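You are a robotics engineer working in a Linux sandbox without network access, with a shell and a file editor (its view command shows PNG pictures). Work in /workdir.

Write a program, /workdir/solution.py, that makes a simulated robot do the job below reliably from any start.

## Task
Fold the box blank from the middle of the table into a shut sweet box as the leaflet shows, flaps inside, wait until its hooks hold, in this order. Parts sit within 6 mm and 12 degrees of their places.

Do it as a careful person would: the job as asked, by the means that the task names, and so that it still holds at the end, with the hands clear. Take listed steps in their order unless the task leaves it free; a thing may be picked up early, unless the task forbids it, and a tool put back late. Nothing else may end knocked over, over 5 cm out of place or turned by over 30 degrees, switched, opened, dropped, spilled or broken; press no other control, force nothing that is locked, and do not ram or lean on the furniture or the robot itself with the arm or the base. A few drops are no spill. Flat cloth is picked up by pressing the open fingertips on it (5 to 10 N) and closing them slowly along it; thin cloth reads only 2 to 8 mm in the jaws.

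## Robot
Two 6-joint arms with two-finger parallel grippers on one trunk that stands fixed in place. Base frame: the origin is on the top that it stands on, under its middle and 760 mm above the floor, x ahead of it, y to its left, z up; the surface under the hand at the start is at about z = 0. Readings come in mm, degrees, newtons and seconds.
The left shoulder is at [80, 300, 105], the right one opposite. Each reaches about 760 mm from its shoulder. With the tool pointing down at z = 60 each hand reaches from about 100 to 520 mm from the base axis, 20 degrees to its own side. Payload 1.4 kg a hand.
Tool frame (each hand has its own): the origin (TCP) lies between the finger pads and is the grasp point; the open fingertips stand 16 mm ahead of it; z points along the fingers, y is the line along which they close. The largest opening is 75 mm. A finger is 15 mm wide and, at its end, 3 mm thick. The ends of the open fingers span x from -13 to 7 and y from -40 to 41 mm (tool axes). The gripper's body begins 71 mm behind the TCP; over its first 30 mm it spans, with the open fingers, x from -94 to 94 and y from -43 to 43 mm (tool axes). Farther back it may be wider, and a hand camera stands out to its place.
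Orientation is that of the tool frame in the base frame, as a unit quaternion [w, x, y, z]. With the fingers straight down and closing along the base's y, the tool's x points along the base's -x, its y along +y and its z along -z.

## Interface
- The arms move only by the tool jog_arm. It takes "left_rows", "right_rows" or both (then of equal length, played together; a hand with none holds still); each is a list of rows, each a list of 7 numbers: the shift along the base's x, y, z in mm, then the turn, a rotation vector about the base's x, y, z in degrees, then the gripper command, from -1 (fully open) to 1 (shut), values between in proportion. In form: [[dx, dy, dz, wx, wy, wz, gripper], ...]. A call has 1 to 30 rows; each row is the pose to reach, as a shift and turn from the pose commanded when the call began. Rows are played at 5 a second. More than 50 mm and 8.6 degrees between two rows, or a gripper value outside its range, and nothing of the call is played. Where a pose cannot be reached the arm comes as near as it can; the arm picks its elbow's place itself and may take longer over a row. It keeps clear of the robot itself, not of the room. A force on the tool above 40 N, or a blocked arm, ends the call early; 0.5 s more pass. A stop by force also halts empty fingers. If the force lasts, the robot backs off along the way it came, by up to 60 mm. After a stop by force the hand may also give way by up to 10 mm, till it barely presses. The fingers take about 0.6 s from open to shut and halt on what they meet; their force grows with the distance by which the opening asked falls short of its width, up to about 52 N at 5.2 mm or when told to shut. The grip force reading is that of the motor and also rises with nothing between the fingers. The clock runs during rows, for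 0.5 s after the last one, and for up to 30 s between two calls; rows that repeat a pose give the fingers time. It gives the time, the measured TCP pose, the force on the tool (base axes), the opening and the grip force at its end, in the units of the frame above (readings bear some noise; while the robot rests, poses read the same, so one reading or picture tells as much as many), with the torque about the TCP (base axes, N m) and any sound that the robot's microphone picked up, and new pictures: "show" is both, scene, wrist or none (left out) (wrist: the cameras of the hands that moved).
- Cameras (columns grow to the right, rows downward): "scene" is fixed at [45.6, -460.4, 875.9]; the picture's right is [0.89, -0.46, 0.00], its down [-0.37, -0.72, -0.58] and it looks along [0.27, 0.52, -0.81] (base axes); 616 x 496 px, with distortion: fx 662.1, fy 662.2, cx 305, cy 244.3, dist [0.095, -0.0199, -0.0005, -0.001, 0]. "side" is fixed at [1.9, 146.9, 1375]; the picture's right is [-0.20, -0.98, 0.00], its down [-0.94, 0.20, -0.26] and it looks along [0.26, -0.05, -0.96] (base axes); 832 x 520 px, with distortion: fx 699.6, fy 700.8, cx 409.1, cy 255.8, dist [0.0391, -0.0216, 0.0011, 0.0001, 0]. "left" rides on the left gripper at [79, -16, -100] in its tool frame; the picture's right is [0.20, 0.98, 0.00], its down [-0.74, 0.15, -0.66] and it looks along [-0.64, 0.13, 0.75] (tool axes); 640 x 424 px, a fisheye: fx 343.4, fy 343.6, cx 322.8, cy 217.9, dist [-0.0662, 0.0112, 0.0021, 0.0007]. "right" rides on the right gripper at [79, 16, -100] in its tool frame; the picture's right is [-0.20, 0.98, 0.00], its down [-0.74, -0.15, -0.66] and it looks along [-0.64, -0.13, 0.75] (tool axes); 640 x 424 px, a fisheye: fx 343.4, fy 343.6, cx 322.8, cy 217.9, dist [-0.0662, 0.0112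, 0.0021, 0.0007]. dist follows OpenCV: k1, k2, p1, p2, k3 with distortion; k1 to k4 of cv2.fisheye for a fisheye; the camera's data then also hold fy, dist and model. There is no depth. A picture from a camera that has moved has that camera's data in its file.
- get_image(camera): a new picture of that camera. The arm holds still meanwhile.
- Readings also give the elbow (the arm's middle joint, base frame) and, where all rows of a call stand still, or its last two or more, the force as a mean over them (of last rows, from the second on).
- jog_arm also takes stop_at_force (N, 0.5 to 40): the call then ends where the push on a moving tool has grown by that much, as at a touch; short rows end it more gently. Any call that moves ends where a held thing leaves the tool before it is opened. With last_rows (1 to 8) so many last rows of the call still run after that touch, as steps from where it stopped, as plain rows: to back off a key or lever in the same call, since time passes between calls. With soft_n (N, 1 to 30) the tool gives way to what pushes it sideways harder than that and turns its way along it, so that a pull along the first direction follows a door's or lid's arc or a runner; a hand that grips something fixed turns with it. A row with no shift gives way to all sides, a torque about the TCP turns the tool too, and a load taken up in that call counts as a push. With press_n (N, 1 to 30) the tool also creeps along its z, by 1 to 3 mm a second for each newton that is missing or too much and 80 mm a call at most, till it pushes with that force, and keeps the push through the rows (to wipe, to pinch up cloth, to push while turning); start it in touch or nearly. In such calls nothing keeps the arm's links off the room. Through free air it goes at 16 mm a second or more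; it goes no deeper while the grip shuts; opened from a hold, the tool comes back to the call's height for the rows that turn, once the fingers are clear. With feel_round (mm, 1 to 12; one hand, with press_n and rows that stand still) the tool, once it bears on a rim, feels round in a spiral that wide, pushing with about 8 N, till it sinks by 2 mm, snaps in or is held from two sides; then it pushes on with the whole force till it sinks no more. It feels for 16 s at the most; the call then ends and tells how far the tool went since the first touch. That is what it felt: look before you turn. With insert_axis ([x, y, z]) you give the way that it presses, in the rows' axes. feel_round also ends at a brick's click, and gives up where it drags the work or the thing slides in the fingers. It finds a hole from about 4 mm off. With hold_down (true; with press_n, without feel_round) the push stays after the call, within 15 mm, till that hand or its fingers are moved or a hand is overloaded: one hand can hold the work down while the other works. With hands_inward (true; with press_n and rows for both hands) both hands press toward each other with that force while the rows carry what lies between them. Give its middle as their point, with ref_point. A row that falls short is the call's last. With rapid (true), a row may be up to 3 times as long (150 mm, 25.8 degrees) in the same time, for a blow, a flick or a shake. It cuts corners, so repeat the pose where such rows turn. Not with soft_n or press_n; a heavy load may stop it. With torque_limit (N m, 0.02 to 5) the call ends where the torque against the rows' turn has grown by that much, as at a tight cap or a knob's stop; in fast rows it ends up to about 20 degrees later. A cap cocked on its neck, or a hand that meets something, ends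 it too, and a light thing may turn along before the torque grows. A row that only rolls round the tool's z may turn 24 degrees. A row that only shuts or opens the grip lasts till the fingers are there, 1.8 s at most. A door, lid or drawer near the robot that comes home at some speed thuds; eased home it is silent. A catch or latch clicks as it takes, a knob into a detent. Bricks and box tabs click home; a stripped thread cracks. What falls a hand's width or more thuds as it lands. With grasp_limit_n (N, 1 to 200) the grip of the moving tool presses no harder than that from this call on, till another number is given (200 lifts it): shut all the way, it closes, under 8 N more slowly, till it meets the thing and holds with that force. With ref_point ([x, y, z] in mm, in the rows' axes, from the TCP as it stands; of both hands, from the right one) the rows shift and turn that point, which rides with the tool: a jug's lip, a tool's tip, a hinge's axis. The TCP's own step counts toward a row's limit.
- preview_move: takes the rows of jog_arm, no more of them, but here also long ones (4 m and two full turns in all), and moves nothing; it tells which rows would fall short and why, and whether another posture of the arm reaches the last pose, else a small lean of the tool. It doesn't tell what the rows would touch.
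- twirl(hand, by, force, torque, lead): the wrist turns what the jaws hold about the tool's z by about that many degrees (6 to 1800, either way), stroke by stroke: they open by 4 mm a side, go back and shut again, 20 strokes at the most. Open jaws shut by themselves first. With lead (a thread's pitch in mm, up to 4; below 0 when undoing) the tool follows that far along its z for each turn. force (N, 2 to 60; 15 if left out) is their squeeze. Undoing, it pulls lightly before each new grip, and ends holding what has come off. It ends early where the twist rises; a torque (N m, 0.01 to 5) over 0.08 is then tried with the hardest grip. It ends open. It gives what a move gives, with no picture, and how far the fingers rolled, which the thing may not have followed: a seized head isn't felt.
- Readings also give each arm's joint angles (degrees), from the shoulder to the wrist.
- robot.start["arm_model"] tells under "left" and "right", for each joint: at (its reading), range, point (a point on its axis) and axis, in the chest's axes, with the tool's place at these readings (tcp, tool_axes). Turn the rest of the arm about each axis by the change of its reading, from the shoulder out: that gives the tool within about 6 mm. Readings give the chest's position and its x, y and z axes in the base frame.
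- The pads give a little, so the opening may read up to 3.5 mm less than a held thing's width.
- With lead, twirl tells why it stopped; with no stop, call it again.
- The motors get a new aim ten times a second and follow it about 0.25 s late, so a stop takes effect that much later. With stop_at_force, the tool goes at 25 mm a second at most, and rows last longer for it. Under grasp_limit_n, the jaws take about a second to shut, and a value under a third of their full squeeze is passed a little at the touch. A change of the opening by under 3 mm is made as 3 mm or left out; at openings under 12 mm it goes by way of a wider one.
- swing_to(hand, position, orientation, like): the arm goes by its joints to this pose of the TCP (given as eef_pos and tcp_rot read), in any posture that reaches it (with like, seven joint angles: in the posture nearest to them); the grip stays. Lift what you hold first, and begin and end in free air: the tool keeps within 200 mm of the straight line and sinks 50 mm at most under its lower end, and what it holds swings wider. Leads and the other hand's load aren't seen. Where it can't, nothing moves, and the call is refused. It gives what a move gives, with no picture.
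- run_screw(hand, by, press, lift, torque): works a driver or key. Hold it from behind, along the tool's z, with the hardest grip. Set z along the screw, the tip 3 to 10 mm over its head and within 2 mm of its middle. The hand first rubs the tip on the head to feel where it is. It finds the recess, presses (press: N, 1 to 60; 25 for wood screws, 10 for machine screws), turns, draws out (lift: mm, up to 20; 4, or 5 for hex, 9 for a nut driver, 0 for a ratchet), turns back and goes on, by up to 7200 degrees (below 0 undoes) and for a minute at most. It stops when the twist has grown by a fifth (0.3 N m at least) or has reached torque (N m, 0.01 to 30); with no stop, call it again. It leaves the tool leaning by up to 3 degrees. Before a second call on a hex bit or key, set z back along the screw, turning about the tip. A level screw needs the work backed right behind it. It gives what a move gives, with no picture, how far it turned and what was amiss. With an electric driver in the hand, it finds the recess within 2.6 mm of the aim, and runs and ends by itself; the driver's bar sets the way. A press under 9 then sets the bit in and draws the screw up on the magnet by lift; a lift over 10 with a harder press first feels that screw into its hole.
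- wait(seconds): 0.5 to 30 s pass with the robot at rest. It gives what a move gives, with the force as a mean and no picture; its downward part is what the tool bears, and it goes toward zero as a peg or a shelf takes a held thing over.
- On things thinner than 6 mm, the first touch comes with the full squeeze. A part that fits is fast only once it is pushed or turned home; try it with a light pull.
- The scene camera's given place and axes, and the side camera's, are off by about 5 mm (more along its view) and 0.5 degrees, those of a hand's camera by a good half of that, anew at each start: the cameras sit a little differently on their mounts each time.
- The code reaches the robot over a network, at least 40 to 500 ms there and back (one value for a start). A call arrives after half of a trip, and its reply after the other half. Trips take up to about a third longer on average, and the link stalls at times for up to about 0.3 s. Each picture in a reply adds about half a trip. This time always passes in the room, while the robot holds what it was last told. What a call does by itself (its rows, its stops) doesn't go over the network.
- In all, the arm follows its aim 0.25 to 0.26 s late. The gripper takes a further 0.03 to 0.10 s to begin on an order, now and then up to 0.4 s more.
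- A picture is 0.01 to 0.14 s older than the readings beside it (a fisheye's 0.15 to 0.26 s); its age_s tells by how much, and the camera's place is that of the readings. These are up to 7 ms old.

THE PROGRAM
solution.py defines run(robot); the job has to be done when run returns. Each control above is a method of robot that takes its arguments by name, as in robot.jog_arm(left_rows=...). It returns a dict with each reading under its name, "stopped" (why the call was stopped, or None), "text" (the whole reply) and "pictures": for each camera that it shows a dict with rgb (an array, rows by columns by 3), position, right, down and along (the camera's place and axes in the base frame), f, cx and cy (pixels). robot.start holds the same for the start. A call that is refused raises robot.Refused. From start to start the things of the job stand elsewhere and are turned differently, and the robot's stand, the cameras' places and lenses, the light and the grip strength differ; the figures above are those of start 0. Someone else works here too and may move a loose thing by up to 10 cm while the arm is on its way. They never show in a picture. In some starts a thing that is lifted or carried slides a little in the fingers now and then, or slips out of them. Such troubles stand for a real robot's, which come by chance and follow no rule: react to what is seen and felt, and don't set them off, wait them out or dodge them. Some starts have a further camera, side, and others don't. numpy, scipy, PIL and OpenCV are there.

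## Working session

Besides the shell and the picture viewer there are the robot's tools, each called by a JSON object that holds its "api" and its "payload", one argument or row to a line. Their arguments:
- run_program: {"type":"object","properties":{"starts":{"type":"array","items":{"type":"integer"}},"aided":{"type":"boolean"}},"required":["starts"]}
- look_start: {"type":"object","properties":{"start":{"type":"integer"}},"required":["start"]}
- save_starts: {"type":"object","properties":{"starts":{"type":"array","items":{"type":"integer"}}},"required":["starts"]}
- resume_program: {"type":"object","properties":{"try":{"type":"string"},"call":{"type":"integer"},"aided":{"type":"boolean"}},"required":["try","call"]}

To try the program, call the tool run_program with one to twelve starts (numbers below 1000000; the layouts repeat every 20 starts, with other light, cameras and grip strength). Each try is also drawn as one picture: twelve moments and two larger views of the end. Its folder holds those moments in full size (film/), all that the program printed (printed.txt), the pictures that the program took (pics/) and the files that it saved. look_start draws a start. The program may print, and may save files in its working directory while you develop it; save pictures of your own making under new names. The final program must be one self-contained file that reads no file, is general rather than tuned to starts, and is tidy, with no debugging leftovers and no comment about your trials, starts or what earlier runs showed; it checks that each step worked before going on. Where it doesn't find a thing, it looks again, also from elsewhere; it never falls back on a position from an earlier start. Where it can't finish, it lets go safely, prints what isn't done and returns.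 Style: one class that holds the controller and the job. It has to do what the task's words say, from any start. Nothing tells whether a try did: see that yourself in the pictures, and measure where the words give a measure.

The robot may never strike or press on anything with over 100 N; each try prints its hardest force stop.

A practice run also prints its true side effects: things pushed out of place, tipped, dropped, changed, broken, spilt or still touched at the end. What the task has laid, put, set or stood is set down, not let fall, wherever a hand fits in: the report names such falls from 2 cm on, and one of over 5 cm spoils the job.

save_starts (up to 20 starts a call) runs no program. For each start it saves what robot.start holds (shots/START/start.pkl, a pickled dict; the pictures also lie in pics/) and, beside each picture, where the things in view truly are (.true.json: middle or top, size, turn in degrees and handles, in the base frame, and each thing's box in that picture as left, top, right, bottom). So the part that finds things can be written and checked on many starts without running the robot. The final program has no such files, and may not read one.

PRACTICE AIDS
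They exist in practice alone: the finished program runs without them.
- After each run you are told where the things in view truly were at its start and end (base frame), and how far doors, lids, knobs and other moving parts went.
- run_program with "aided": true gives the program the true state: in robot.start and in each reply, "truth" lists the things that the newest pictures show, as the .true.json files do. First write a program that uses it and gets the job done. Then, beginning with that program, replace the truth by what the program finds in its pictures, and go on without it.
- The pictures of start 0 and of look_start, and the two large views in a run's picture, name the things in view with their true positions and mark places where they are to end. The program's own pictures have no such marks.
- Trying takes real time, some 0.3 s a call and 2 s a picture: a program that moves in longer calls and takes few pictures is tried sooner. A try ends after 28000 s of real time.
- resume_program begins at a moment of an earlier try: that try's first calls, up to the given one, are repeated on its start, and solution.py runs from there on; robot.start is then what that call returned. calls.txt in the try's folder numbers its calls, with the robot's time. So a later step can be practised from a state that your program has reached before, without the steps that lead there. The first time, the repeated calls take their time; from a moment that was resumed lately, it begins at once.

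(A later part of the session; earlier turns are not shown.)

View /workdir/tmp/m1.png

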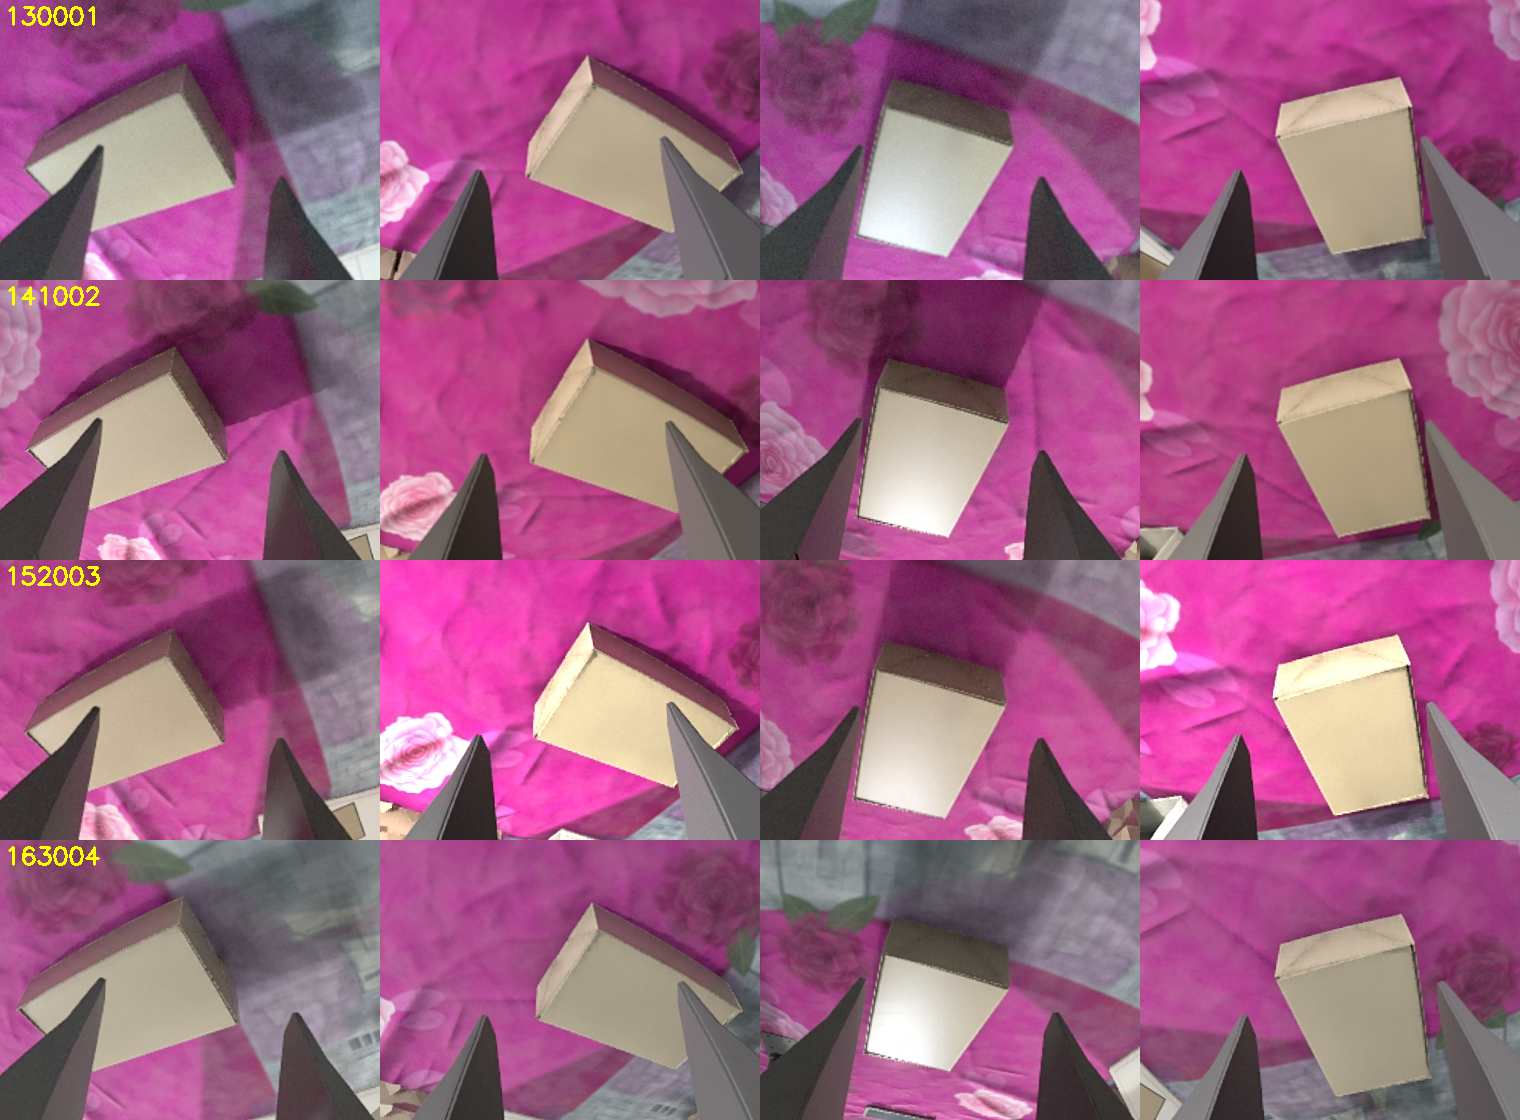

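View /workdir/tmp/m2.png

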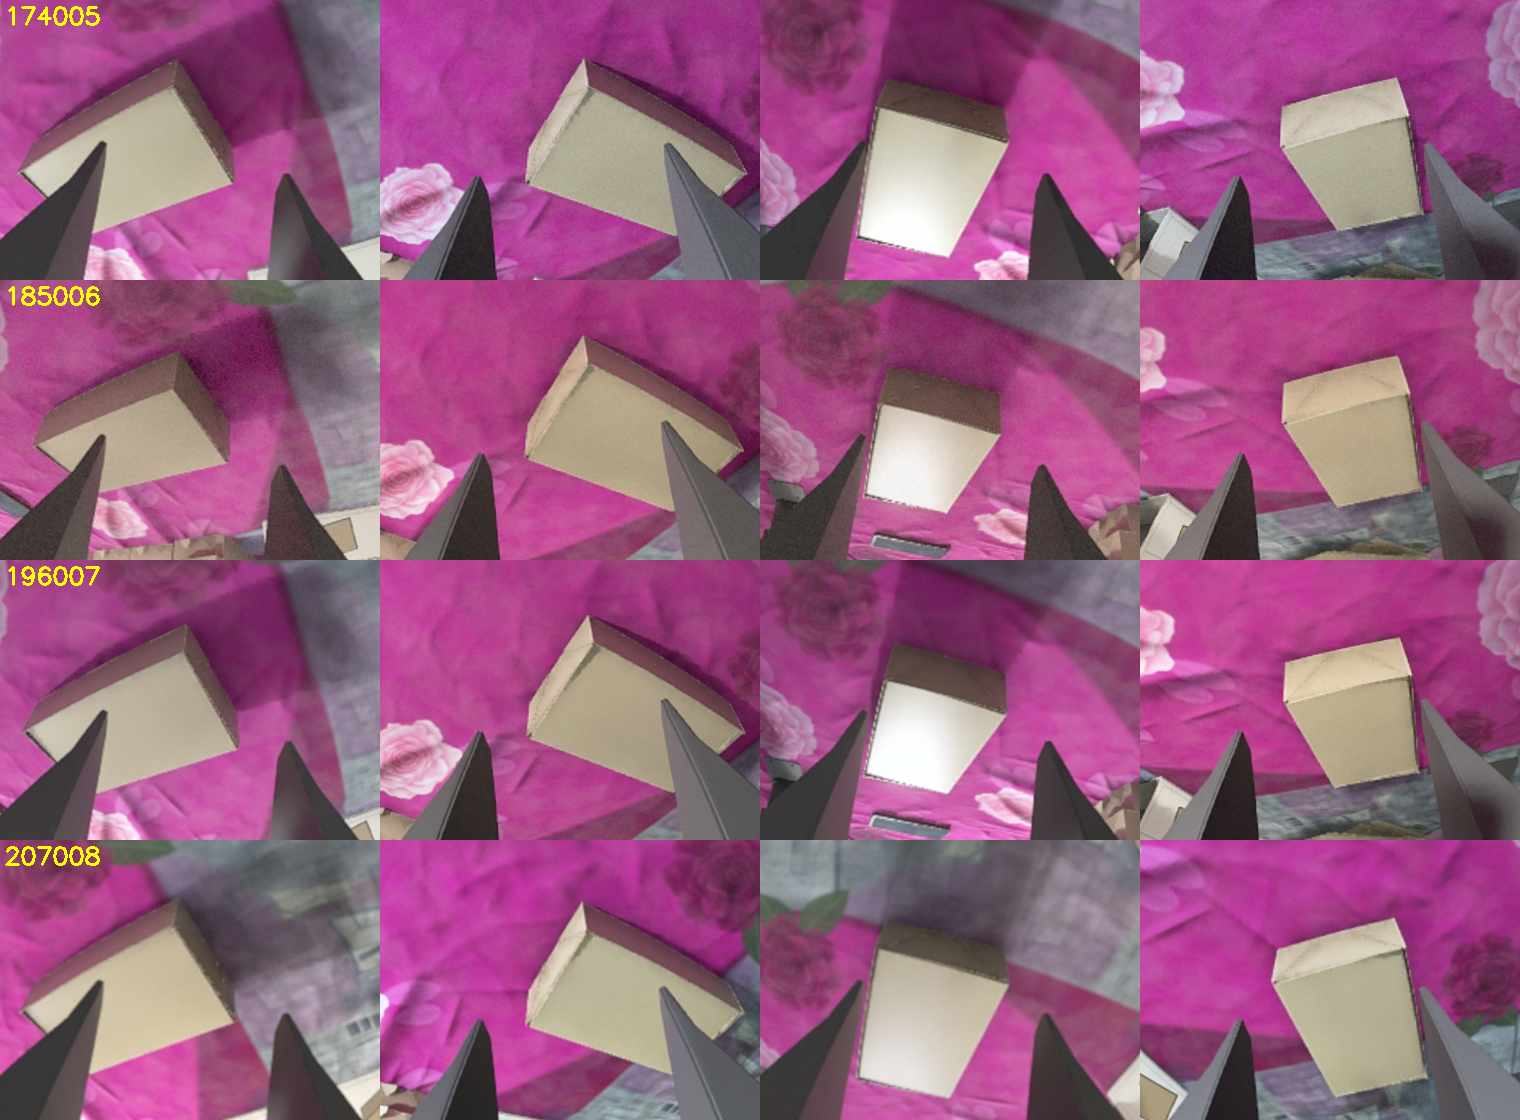

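View /workdir/tmp/m3.png

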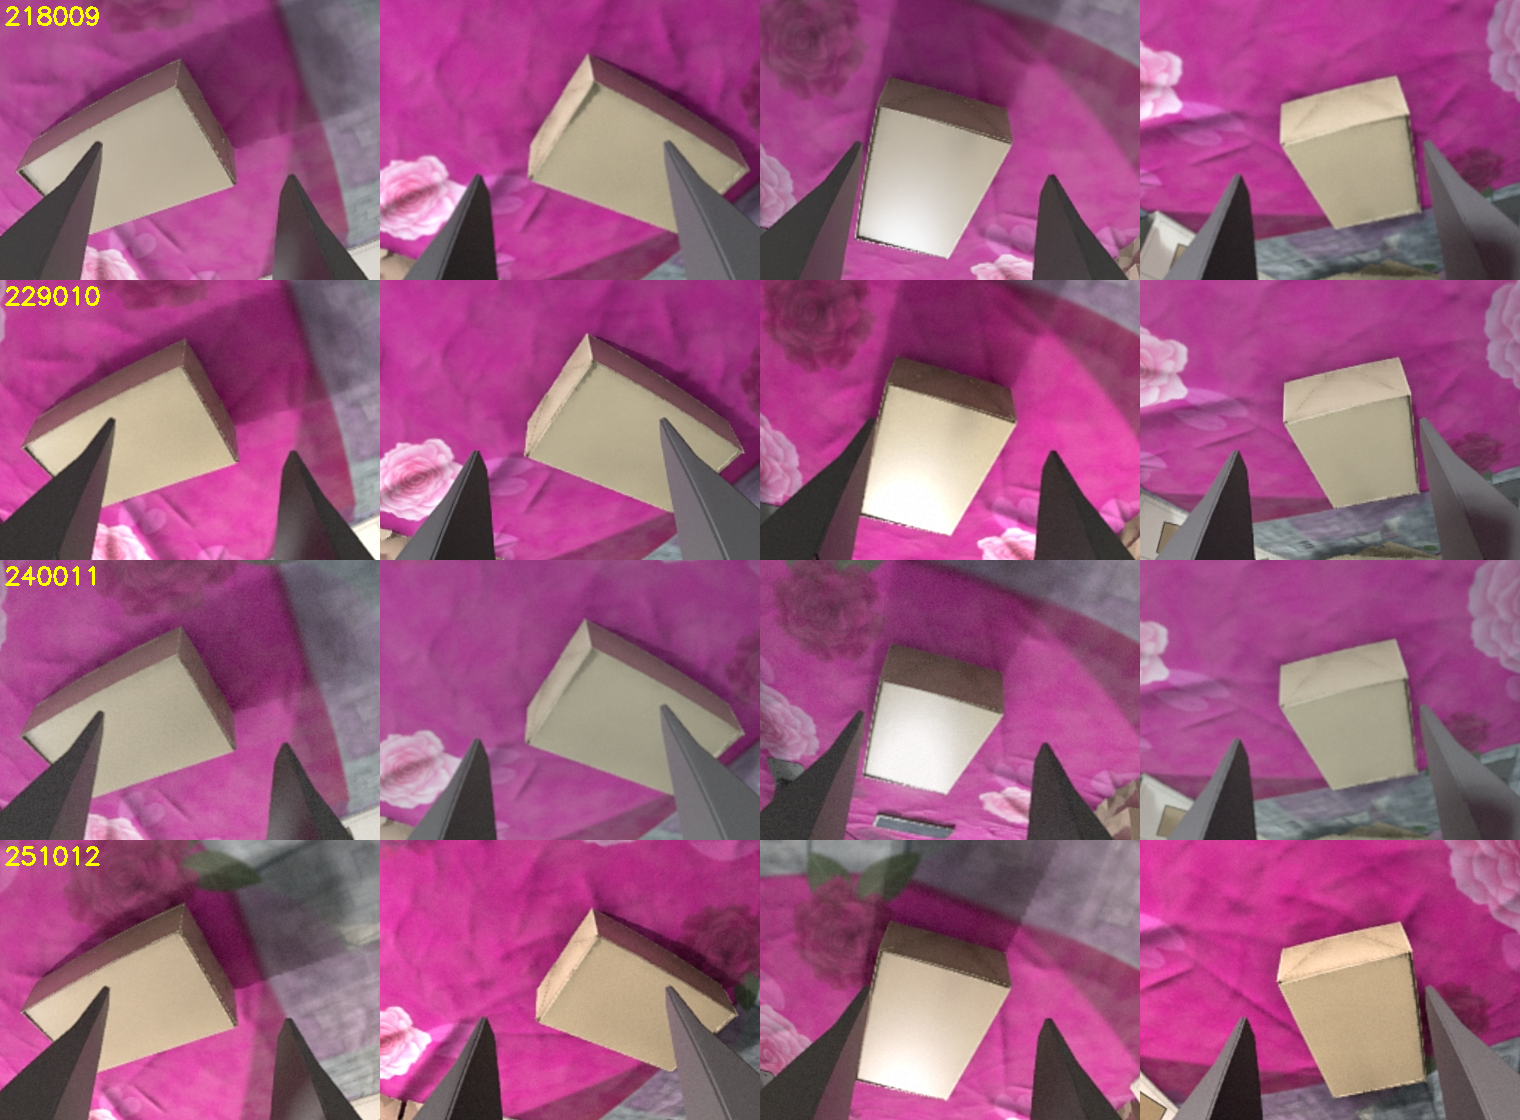

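View /workdir/runs/067_start207008/film.png

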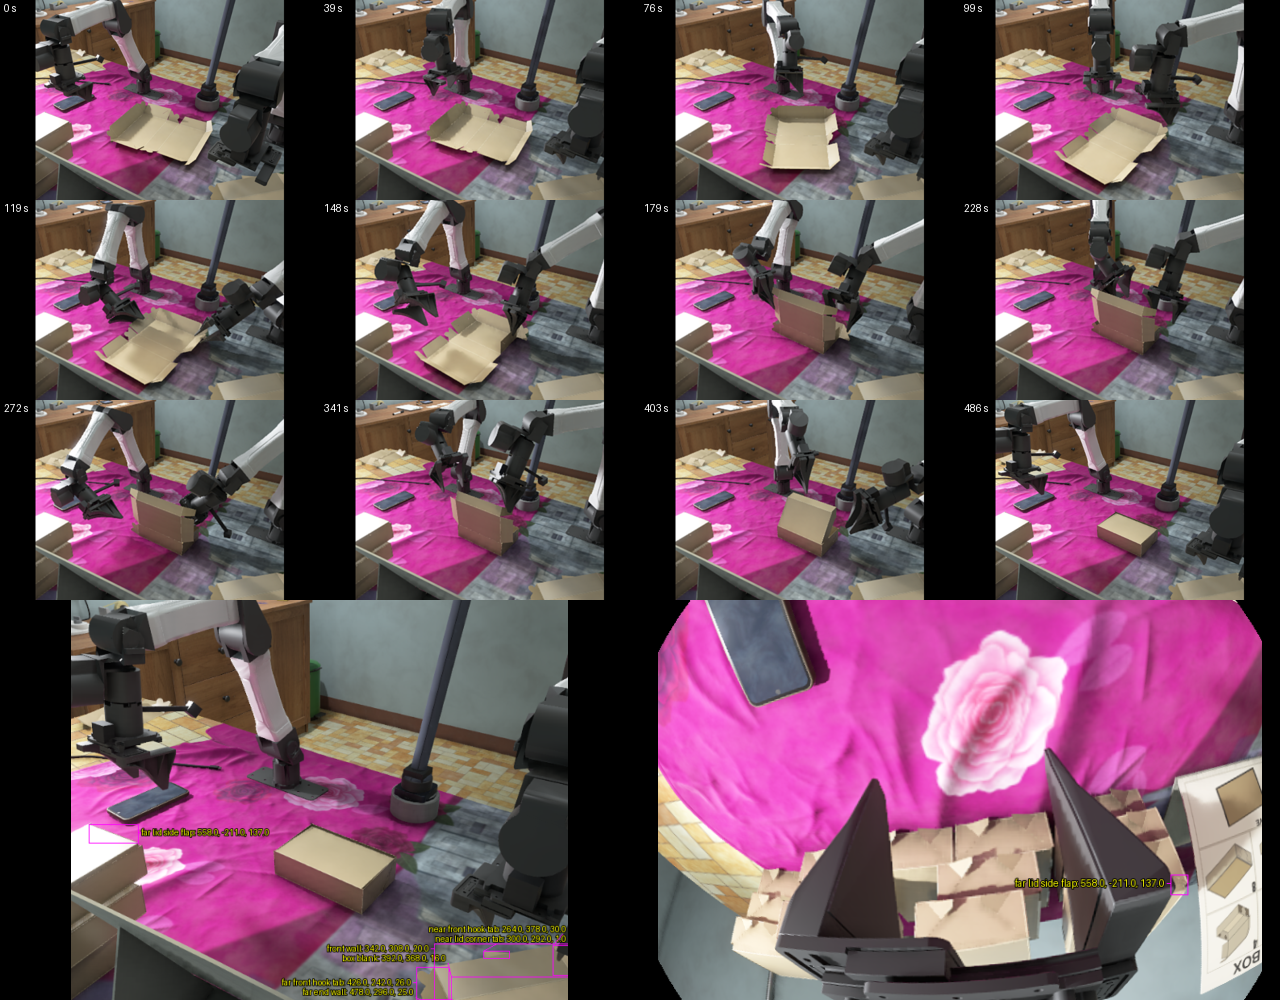

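```bash
cd /workdir; sed -n 421,880p solution.py
```

```text
        k = np.flatnonzero(wanted & (X[:, 2] > 0.3 * far) & (scale > 0.25)
                           & (sample(view['free'], p[:, None], cv2.INTER_NEAREST)[:, 0] > 0))
        k = k[first_hit(T, X[k]) > 1 - 2.5 / far[k]]
        if len(k) < 2:
            return None
        X, p, n, along, scale, kind = X[k], p[k], n[k], along[k], scale[k], EDGE_KIND[k]
        within, beyond, farther = np.isfinite(first_hit(T, rays(cam, np.vstack(
            [p + n * o for o in (-3, 2.5, min(reach, 6) + 1)])))).reshape(3, -1)
        outline = within & ~beyond & ~farther & (kind != SLIT)
        fold = ~within & beyond & farther & (kind == CREASE)
        across = np.arange(-reach - 3, reach + 3.5)
        grid = (p[:, None, None] + n[:, None, None] * across[None, :, None, None]
                + (along * np.clip(1.4 * scale, 1, 3.5)[:, None])[:, None, None] * np.linspace(-1, 1, 5)[:, None])

        def profile(image):
            a = sample(image, grid.reshape(len(k), -1, 2)).reshape(len(k), -1, 5).mean(2)
            return {d: a[:, 3 + d:len(across) - 3 + d] for d in range(-3, 4)}

        c, light, free = profile(view['card']), profile(view['light']), profile(view['free'])
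        colours = [profile(colour) for colour in view['colours']]
        jump = np.sqrt(sum((a[-1] - a[1]) ** 2 for a in colours))
        jump /= np.maximum(cv2.dilate(jump, np.ones((1, 5))), sum(a[-3] + a[3] for a in colours) / 75 + 1.2)
        step = 5 * jump * np.clip((c[-2] + c[-3] - c[2] - c[3]) / 2, -0.7, 0.7)
        ridge = light[0] - (light[-2] + light[2] + light[-3] + light[3]) / 4
        sharp = abs(light[-1] - light[1])
        on_card = (np.minimum(c[-3], c[3]) > 0.25) & (within & beyond)[:, None]
        inner = np.choose(kind[:, None], [np.maximum(1.5 * ridge - 0.5 * sharp, sharp) / 0.04,
                                          np.maximum(2.2 * ridge - 0.5 * sharp, 0.8 * sharp) / 0.03, -ridge / 0.03])
        score = np.select([outline[:, None], fold[:, None], on_card], [step, -step, inner])
        score = np.maximum(score, 0) * (np.minimum(free[-3], free[3]) > 0.9)
        return dict(k=k, X=X, p=p, n=n, scale=scale, outline=outline | fold, inner=within & beyond, score=score)

    def find_edges(self, view, T, reach):
        """Adds how far from its expected place each edge point is seen, and a weight."""
        m = self.edge_scores(view, T, reach)
        if m:
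            S, across = m['score'], np.arange(-reach, reach + 0.5)
            peak = np.zeros(S.shape, bool)
            peak[:, 1:-1] = (S[:, 1:-1] >= S[:, :-2]) & (S[:, 1:-1] > S[:, 2:])
            j = (np.minimum(S, 2.5 + 0.1 * S) * peak * np.exp(-(across / reach) ** 2)).argmax(1)
            i, j = np.arange(len(S)), np.clip(j, 1, len(across) - 2)
            a, b, c = S[i, j - 1], S[i, j], S[i, j + 1]
            m['offset'] = across[j] + np.clip(0.5 * (a - c) / np.minimum(a - 2 * b + c, -1e-6), -0.5, 0.5)
            m['weight'] = (np.where(m['outline'], 1, 0.7 if reach <= 6 else 0.25)
                           * (peak[i, j] & (b > 1)) * np.minimum(m['scale'], 1))
        return m

    def linearise(self, views, x, reach):
        """Rows d(offset)/d(state, each camera's own wobble), offsets and weights."""
        panels = panel_frames(self.box_frame(x), x[ANGLES])
        box = ([twist(e, x[3:6]) for e in np.eye(3)] + [shift(e) for e in np.eye(3)]
               + [twist(F[:3, :3] @ a, carry(F, p)) for F, a, p in zip(panels, AXIS, HINGE)])
        out = []
        for i, view in enumerate(views):
            C, motion = self.camera(view, x)
            pivot, own = carry(C, [0, 0, 130]), slice(STATE + 6 * i, STATE + 6 * i + 6)
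            C = frame(p=x[own][3:]) @ turn_about(pivot, x[own][:3]) @ C
            m = view['edges'] = self.find_edges(view, inv(C) @ panels, reach)
            view['panels'] = inv(C) @ panels
            if not m:
                continue
            g = np.stack([((project(view['cam'], m['X'] + 0.01 * e) - m['p']) * m['n']).sum(1) / 0.01
                          for e in np.eye(3)], 1) @ C[:3, :3].T
            h = np.hstack([np.cross(carry(C, m['X']), g), g])
            J = np.zeros((len(h), len(x)))
            J[:, :STATE] = -h @ motion.T
            J[:, :ANGLES.stop] = h @ np.array(box).T
            J[:, ANGLES] *= CARRIED_BY[EDGE_PANEL[m['k']]]
            J[:, own] = -h @ np.array([twist(e, pivot) for e in np.eye(3)] + [shift(e) for e in np.eye(3)]).T
            out.append((J, m['offset'], m['weight']))
        return [np.concatenate(part) for part in zip(*out)]

    def fit(self, start, reaches):
        """The state that fits the views best, and its covariance."""
        views, wobble = self.views, np.zeros(6 * len(self.views))
        prior, x = np.r_[self.prior[0], wobble], np.r_[start, wobble]
        known = np.diag(np.r_[np.zeros(STATE), np.tile([0.3] * 3 + [0.9] * 3, len(views)) ** -2.0])
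        known[:STATE, :STATE] = np.linalg.inv(self.prior[1])
        for reach in reaches:
            rows = self.linearise(views, x, reach)
            if not rows:
                return self.prior
            (J, offset, weight), spread, step = rows, max(reach / 4, 1), np.zeros(len(x))
            for widen in (2.5, 1, 1, 1, 1, 1):
                w = weight / (1 + ((offset - J @ step) / (widen * spread)) ** 2) ** 2 / (2 * spread) ** 2
                H = J.T @ (J * w[:, None]) + known
                step = np.linalg.solve(H, J.T @ (w * offset) - known @ (x - prior))
            x += step
        self.linearise(views, x, 4)
        return x[:STATE], np.linalg.inv(H)[:STATE, :STATE]

    def likeness(self, view, T):
        """How well panels at the frames T (camera axes) explain a view: by what they cover, and by their edges."""
        cover = np.zeros_like(view['free'])
        for F, border in zip(T, BORDER):
            cv2.fillPoly(cover, [project(view['cam'], carry(F, border)).round().astype(np.int32)], 1)
        merit = view['evidence'][cover > 0].sum() * 0.01 * (np.linalg.norm(T[0, :3, 3]) / 300) ** 2
        m = self.edge_scores(view, T, 2)
        if m:
            merit += ((np.clip(m['score'].max(1), 0, 2) - 0.8) * np.minimum(m['scale'], 1)
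                      * np.where(m['outline'], 1, 0.5 * m['inner'])).sum()
        return merit

    def scan_angles(self, x):
        """Tries each doubtful crease over its range and keeps the angle that explains the views best."""
        x = x.copy()
        angles, expected = x[ANGLES], self.prior[0][ANGLES]
        for i, spread in enumerate(np.sqrt(np.diag(self.prior[1])[ANGLES])):
            if spread < 4:
                continue
            trials = np.unique(np.clip([angles[i], *np.arange(-3 * spread, 3 * spread, 3.5) + expected[i]], *SPAN[i]))
            merits = []
            for angles[i] in trials:
                merits.append(sum(self.likeness(view, panel_frames(view['panels'][0], angles)) for view in self.views)
                              - ((angles[i] - expected[i]) / spread) ** 2)
            angles[i] = trials[np.argmax(merits)]
        return x

    def absorb(self, views, start=None):
        """Updates the state from new views; gives the share of the edges that is seen where it should be."""
        if not self.views:
            self.prior = self.x.copy(), self.P.copy()
        self.views += views
        x, _ = self.fit(self.x if start is None else start, (20, 14, 10, 7, 5))
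        self.x, self.P = self.fit(self.scan_angles(x), (7, 5, 4, 4))
        self.x[ANGLES] = np.clip(self.x[ANGLES], *SPAN.T)
        found = [((m['weight'] > 0) & (abs(m['offset']) < 2))[m['outline'] | m['inner'] & (EDGE_KIND[m['k']] != SLIT)]
                 for m in (view['edges'] for view in views) if m]
        return sum(f.sum() for f in found) / (10 + sum(map(len, found)))

    def search(self, view, span, turns):
        """Where the box's shadow on the table, as the camera casts it, best covers card: (score, yaw, x, y)."""
        C, cell, size = self.camera(view, self.x)[0], 3.0, 100
        count = size + round(span / cell)
        axis = np.arange(-count, count + 1) * cell
        X = carry(inv(C), np.dstack([*np.meshgrid(self.x[3] + axis, self.x[4] + axis), np.zeros((len(axis),) * 2)]))
        px = project(view['cam'], X)
        evidence = sample(view['evidence'], px) * (X[..., 2] > 0.3 * np.linalg.norm(X, axis=2))
        places, best = axis[size:-size], (0.0, *self.x[2:5])
        for yaw in self.x[2] + np.array(turns):
            shadow = np.zeros((2 * size + 1,) * 2, np.uint8)
            for F, outline in zip(panel_frames(frame(rot([0, 0, yaw]), self.x[3:6]), self.x[ANGLES]), OUTLINE):
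                ray = carry(F, np.c_[outline, np.zeros(len(outline))]) - C[:3, 3]
                ground = C[:2, 3] + ray[:, :2] * C[2, 3] / np.maximum(-ray[:, 2:], 10)
                cv2.fillPoly(shadow, [((ground - self.x[3:5]) / cell + size).round().astype(np.int32)], 1)
            inner, outer = cv2.erode(shadow, np.ones((11, 11))), cv2.dilate(shadow, np.ones((11, 11)))
            template = (2.0 * shadow - 0.7 * inner - outer).astype(np.float32)
            score = cv2.matchTemplate(evidence, template, cv2.TM_CCORR)
            row, column = np.unravel_index(score.argmax(), score.shape)
            best = max(best, (score.max(), yaw, self.x[3] + places[column], self.x[4] + places[row]))
        return best

    def rough_state(self, views):
        """The likeliest state in which each view shows the box where a search of that view finds it."""
        to_place = np.zeros((3, 6))
        to_place[0, 2] = np.degrees(1)
        to_place[1:] = np.array([np.r_[np.cross(self.x[3:6], e), e] for e in np.eye(3)[:2]])
        J = np.vstack([-to_place @ self.camera(view, self.x)[1].T for view in views])
        J[:, 2:5] = np.tile(np.eye(3), (len(views), 1))
        miss = np.concatenate([self.search(view, 70, range(-15, 16, 3))[1:] - self.x[2:5] for view in views])
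        return self.x + self.P @ J.T @ np.linalg.solve(J @ self.P @ J.T + np.diag([2, 9, 9] * len(views)), miss)

    def new_views(self, cameras):
        self.call('wait', seconds=0.5)
        return [self.make_view(name, self.call('get_image', camera=name)['pictures'][name]) for name in cameras]

    @contextlib.contextmanager
    def tentatively(self):
        """Takes back what was learnt if a halt follows."""
        before = self.x.copy(), self.P.copy(), []
        try:
            yield
        except Halt:
            self.x, self.P, self.views = before
            raise

    def measure(self, views, start=None):
        """Measures the box in these views; halts if it is not about where it should be."""
        with self.tentatively():
            if self.absorb(views, start) < 0.44:
                raise Halt('the box is not seen where it should be')

    def look(self, *hands):
        self.measure(self.new_views(hands))

    def confirm(self, **least):
        for name, angle in least.items():
            if self.angle(name) < angle:
                raise Halt(f'the crease "{name}" is seen at {self.angle(name):.0f} degrees only')

    # ------------------------------------------------------------ moving

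    def call(self, tool, **arguments):
        try:
            reply = getattr(self.robot, tool)(**arguments)
        except self.robot.Refused as refusal:
            raise Halt(f'a call was refused: {refusal}') from refusal
        self.now.update(reply)
        return reply

    def aimed(self, hand):
        return self.true_chain(hand, self.aim[hand])[0]

    def play(self, steps, hold=0):
        """Plays steps, for each hand a list of (joints, opening), and stays for hold more rows."""
        steps = {hand: s + s[-1:] * (hold + max(map(len, steps.values())) - len(s)) for hand, s in steps.items()}
        for first in range(0, max(map(len, steps.values())), 30):
            rows = {}
            for hand, s in steps.items():
                A = self.chain(hand, self.aim[hand])[0] @ inv(TIP)
                poses = [(self.chain(hand, q)[0] @ inv(TIP), w) for q, w in s[first:first + 30]]
                rows[hand + '_rows'] = [np.r_[T[:3, 3] - A[:3, 3], rotvec(T[:3, :3] @ A[:3, :3].T),
                                              np.clip(1 - 2 * w / OPEN, -1, 1)].tolist() for T, w in poses]
            reply = self.call('jog_arm', show='none', **rows)
            for hand, s in steps.items():
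                self.aim[hand], self.width[hand] = s[first:first + 30][-1]
            if reply['stopped'] or 'out of reach' in reply['text']:
                self.aim.update({hand: self.joints(hand) for hand in steps})
                raise Halt(reply['stopped']) if reply['stopped'] else FellShort('an arm fell short of its way')

    def move(self, paths, speed=12, turn=6, hold=0):
        """Takes the hands through their way points (frame, opening) in straight lines, at speed mm a row."""
        paths = {hand: [(self.aimed(hand), self.width[hand])] + list(path) for hand, path in paths.items()}
        steps = {hand: [(self.aim[hand], self.width[hand])] for hand in paths}
        for k in range(1, max(map(len, paths.values()))):
            legs = {hand: (*path[min(k, len(path)) - 1], *path[min(k, len(path) - 1)]) for hand, path in paths.items()}
            count = max(int(np.ceil(max(np.linalg.norm(B[:3, 3] - A[:3, 3]) / speed, abs(b - a) / (2 * speed), 1,
                                        np.linalg.norm(rotvec(B[:3, :3] @ A[:3, :3].T)) / turn)))
                        for A, a, B, b in legs.values())
            for (hand, (A, a, B, b)), f in itertools.product(legs.items(), np.arange(1, count + 1) / count):
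                T = frame(rot(f * rotvec(B[:3, :3] @ A[:3, :3].T)) @ A[:3, :3], A[:3, 3] + f * (B[:3, 3] - A[:3, 3]))
                q = self.solve(hand, T, steps[hand][-1][0])
                if q is None:
                    raise Halt(f'the {hand} hand cannot reach {T[:3, 3].round()}')
                steps[hand].append((q, a + f * (b - a)))
        self.play({hand: s[1:] for hand, s in steps.items()}, hold)

    def room(self, hand, q):
        """How far a posture is from the joints' ends (degrees) and from the robot's body (thirds of mm)."""
        if q is None:
            return -1
        T, points, _ = self.chain(hand, q)
        low, high = self.model[hand]['range'].T
        eye, wrist = carry(T, [[89, 0, -127], [-44, 0, -140]])
        trunk = np.linalg.norm(np.vstack([points[3:], eye, wrist])[:, :2], axis=1).min() - 75
        own_arm = np.linalg.norm(eye - np.vstack([np.linspace(points[0], points[1], 3),
                                                  np.linspace(points[1], points[2], 9)]), axis=1).min() - 85
        return min((q - low).min(), (high - q).min(), trunk / 3, own_arm / 3)

    def body(self, hand, q, width):
        """Convex parts of a hand (the first nine) and of its camera and arm, as points in the base frame."""
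        T, points, _ = self.true_chain(hand, q)
        eye, wrist = carry(T, [[89, 18 * SIDE[hand], -127], [-44, 0, -135]])
        links = [*points, wrist]
        return ([carry(T, h) for h in hand_hulls(width)]
                + [np.vstack([eye + 22 * BALL, carry(T, [0, 0, -130]) + 10 * BALL])]
                + [np.vstack([a + 40 * BALL, b + 40 * BALL]) for a, b in zip(links, links[1:])])

    def risk_gauge(self, hand, width, shyness=1):
        """A function that tells how near a posture comes to the box, the robot itself and the room; 0 if far."""
        shape = np.vstack([filled(hull) for hull in hand_hulls(width)])
        shape = shape[np.unique((shape / 12).round(), axis=0, return_index=True)[1]]
        box = KDTree(np.vstack(list(map(carry, panel_frames(self.box, self.x[ANGLES]), GRID))))
        parts = self.body(OTHER[hand], self.aim[OTHER[hand]], self.width[OTHER[hand]])
        other = KDTree(np.vstack(list(map(filled, parts))))

        def risk(q):
            T, points, _ = self.true_chain(hand, q)
            eye, wrist = carry(T, [[89, 18 * SIDE[hand], -127], [-44, 0, -135]])
            arm = np.linspace(points[2:], [*points[3:], wrist], 6).reshape(-1, 3)
            spots = np.vstack([carry(T, shape), eye, arm])
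            radii = np.r_[np.full(len(shape), 3), 22, np.full(len(arm), 38)]
            gaps = [*(things.query(spots, distance_upper_bound=100)[0] for things in (other, box)),
                    spots[:, 2] + 10, np.maximum(FAR - spots[:, 0], spots[:, 2] - 260) + 12,
                    np.linalg.norm(spots[:, :2], axis=1) - TRUNK]
            gaps = np.r_[(np.array(gaps) - radii).min(1), 10 + 5 * self.room(hand, q)]
            return (np.maximum(25 - gaps, 0) ** 3).sum() / 80 + shyness * max(55 - gaps[0], 0) ** 2 / 40

        return risk

    @staticmethod
    def best_way(posts, risk):
        """A short way through these postures, from the first to the second, that keeps clear of things."""
        risks = np.array([risk(q) for q in posts])
        cost = abs(posts[:, None] - posts).max(2) + 10 + (risks[:, None] + risks) / 2
        tried, best = set(), (np.inf, [1, 0])
        while len(tried) < 150:
            before, way = dijkstra(cost, indices=0, return_predecessors=True)[1], [1]
            while way[-1]:
                way.append(before[way[-1]])
            legs = {(min(leg), max(leg)) for leg in zip(way, way[1:])}
            for a, b in legs - tried:
                count = 3 + int(abs(posts[a] - posts[b]).max() / 5)
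                cost[[a, b], [b, a]] += sum(map(risk, np.linspace(posts[a], posts[b], count)[1:-1]))
            best = min(best, (sum(cost[leg] for leg in legs), way))
            if legs <= tried:
                break
            tried |= legs
        return list(posts[best[1][::-1]])

    def route(self, hand, goal, risk):
        """Joint stations from here to goal, chosen among scattered postures and then bent away from things."""
        ends, chance = [self.aim[hand], goal], np.random.default_rng(0)
        near = [self.solve(hand, raised(back_off(self.true_chain(hand, q)[0], back), up), q)
                for q, back, up in itertools.product(ends, (0, 50, 110), (0, 70))]
        posts = ends + [q for q in near if q is not None]
        for a, b in chance.integers(len(posts), size=(80, 2)):
            between = posts[a] + chance.random() * (posts[b] - posts[a])
            posts.append(between + chance.normal([-8, -4, -12, 8, 0, 0], [12, 5, 10, 10, 10, 10]))
        way = self.best_way(np.array(ends + [q for q in posts[2:] if self.room(hand, q) > 1]), risk)
        for _ in range(2):
            along = np.array([way[0]] + [q for leg in zip(way, way[1:]) for q in self.joint_rows(hand, *leg)])
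            risks = np.array([risk(q) for q in along])
            excess = risks - np.maximum(np.minimum.accumulate(risks), np.minimum.accumulate(risks[::-1])[::-1])
            if excess.max() < 10:
                break
            posts = along[excess.argmax()] + chance.normal(0, 8, (50, 6))
            way = self.best_way(np.array(ends + way[1:-1] + [q for q in posts if self.room(hand, q) > 1]), risk)
        return way

    def joint_rows(self, hand, start, end):
        """Postures from start to end that are less than a row apart."""
        marks = [self.chain(hand, q)[0] for q in np.linspace(start, end, 25)]
        count = 24 * max(max(np.linalg.norm(B[:3, 3] - A[:3, 3]) / 36,
                             np.linalg.norm(rotvec(B[:3, :3] @ A[:3, :3].T)) / 8) for A, B in zip(marks, marks[1:]))
        return list(np.linspace(start, end, 2 + int(count))[1:])

    def travel(self, hand, T, width=OPEN):
        """Takes a hand through free air to the frame T; farther from the other arm if that is in the way."""
        goal = self.solve(hand, T)
        if goal is None:
            raise Halt(f'the {hand} hand cannot reach {T[:3, 3].round()}')
        for shyness in (1, 5, 25):
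            stations = self.route(hand, goal, self.risk_gauge(hand, max(width, self.width[hand]), shyness))
            way = [q for leg in zip(stations, stations[1:]) for q in self.joint_rows(hand, *leg)]
            with contextlib.suppress(FellShort):
                return self.play({hand: list(zip(way, np.linspace(self.width[hand], width, len(way) + 1)[1:]))})
        raise Halt(f'the {hand} hand finds no way to {T[:3, 3].round()}')

    # ------------------------------------------------------------ places at the box

    @property
    def level(self):
        return on_table(*self.x[2:5])

    def at(self, hand, tip, z, x):
        """A fingertip frame from box axes, in which +u is the hand's own end."""
        mirror = np.array([SIDE[hand], 1, 1])
        return self.level @ tool_frame(mirror * tip, mirror * z, mirror * x)

    def leaning(self, hand, tip, heading, lean):
        """Fingers that point down, leaning toward the lid (heading 0) or toward the other end (90)."""
        ahead, up = np.array([-sin(heading), cos(heading), 0]), np.array([0, 0, 1])
        return self.at(hand, tip, sin(lean) * ahead - cos(lean) * up, -cos(lean) * ahead - sin(lean) * up)

    def gripping(self, grip, **angles):
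        """Where a grip (a panel and the fingertip frame on the flat blank) is, with creases at these angles."""
        A = [angles.get(name, self.angle(name)) for name in PANELS]
        return panel_frames(raised(self.level, CARD_Z), A)[PANEL[grip[0]]] @ grip[1]

    @staticmethod
    def flap_grip(hand, flap, u, v, lean):
        """A grip from the hand's own end on a flap there; lean turns the fingers toward the lid's edge."""
        s = SIDE[hand]
        return flap + END[hand], tool_frame([s * u, v, 0], [-s * cos(lean), sin(lean), 0], [0, -1, 0])

    @staticmethod
    def front_grip(hand, u=35, lean=45, camera=1):
        """A grip on the front wall, with the camera toward the hand's own end (1) or the other (-1)."""
        s = SIDE[hand]
        return 'front', tool_frame([s * u, -80, 0], [-s * sin(lean), cos(lean), 0], [s * camera, 0, 0])

    @staticmethod
    def viewpoint(target, heading, lean, distance):
        """The fingertip frame at which a hand's camera looks at target."""
        R = rot([0, 0, heading])
        T = tool_frame([0, 0, 0], R @ [sin(lean), 0, -cos(lean)], R @ [-cos(lean), 0, -sin(lean)])
        return frame(p=target - carry(T, [79, 0, -116] + distance * unit([-0.55, 0, 0.83]))) @ T

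    def reaches(self, hand, *poses):
        return all(self.room(hand, self.solve(hand, T)) > 3 for T in poses)

    # ------------------------------------------------------------ handling

    def take(self, grips, lift=0, width=28, up=35, cameras=None):
        """Pinches panels after a close look; lift raises them by some degrees, so that a finger fits below."""
        def poses():
            return {hand: self.gripping(g, **{g[0]: self.angle(g[0]) + lift}) for hand, g in grips.items()}

        for hand, T in poses().items():
            self.travel(hand, raised(back_off(T, 45 if up else 60), up))
        self.look(*cameras or grips)
        self.move({hand: [(back_off(T, 35), width), (T, width)] for hand, T in poses().items()}, speed=14)
        self.move({hand: [(T, 0)] for hand, T in poses().items()}, hold=2)
        self.expect(2, **{name: self.angle(name) + lift for name, _ in grips.values()})

    def swing(self, grips, down=0, **to):
        """Turns creases to these angles with the pinching hands, which press the box down by so many mm."""
        start = {name: self.angle(name) for name in to}
        count = 1 + int(max(abs(to[name] - start[name]) for name in to) / 12)
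        way = [{name: start[name] + f * (to[name] - start[name]) for name in to} for f in np.linspace(0, 1, count + 1)]
        self.move({hand: [(raised(self.gripping(grip, **angles), -down), 0) for angles in way[1:]]
                   for hand, grip in grips.items()}, turn=7)
        self.expect(2, **to)

    def let_go(self, hand, back=45, up=35, opening=OPEN):
        T, width = self.aimed(hand), max(self.width[hand], 24)
        clear = back_off(T, back)
        self.move({hand: [(T, width)] * 3 + [(clear, width), (raised(clear, up), max(width, opening))]}, speed=18)
        self.disturb(2, 1.5, 1, 1)

    def park(self, hand):
        self.travel(hand, tool_frame([400, -330 * SIDE[hand], 135], [0.15, 0, -1], [-1, 0, 0]))

    def ease_off(self, hand):
        """Opens a hand a little and steps it away from the box, on which it may be leaning."""
        T = self.pose(hand)
        away = frame(p=[*12 * unit(T[:2, 3] - self.x[3:5]), 0])
        self.move({hand: [(away @ T, max(self.width[hand], 24))]}, hold=3)

    def withdraw(self):
        """Lets go of whatever is held, as far as the arms allow, and parks both hands."""
        for action, hand in itertools.product((self.ease_off, partial(self.let_go, opening=0)), HANDS):
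            with contextlib.suppress(Halt):
                action(hand)
        for hand in HANDS:
            with contextlib.suppress(Halt):
                self.move({hand: [(self.aimed(hand), max(self.width[hand], 24))]})
                self.park(hand)
                self.call('wait', seconds=1)
                if np.linalg.norm((self.pose(hand) - self.aimed(hand))[:3, 3]) > 3:
                    self.aim[hand] = self.joints(hand)

    # ------------------------------------------------------------ finding and placing the box

    def overlook(self, hand, heading):
        """Takes a hand's camera to where it sees the whole box from about this heading."""
        middle = [0, 60, 0] if self.angle('back') < 45 else [0, 0, 58 + 52 * cos(self.angle('lid'))]
        target, risk = carry(self.level, middle) - [0, 60 * SIDE[hand], 0], self.risk_gauge(hand, OPEN)
        for less, lean, distance in itertools.product((0, 25, 50), (8, 20, 35), (300, 275)):
            T = self.viewpoint(target, SIDE[hand] * (heading - less), lean, distance)
            if self.reaches(hand, T) and risk(self.solve(hand, T)) < 8:
                return self.travel(hand, T)
        self.park(hand)

    def views_around(self):
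        views = []
        for heading in (40, 85):
            for hand in HANDS:
                self.overlook(hand, heading)
            views += self.new_views(HANDS)
        return views

    def shapes(self):
        """The ways in which the back wall and the lid may stand by now."""
        upright = [dict(back=90, lid=lid) for lid in range(0, 91 if self.done >= HOOKED else 1, 15)]
        return upright if self.done else [dict(back=back, lid=0) for back in (0, 30, 60)] + upright

    def spot(self, view):
        """Searches a view for the box in any shape, first far and wide, then round the place found."""
```

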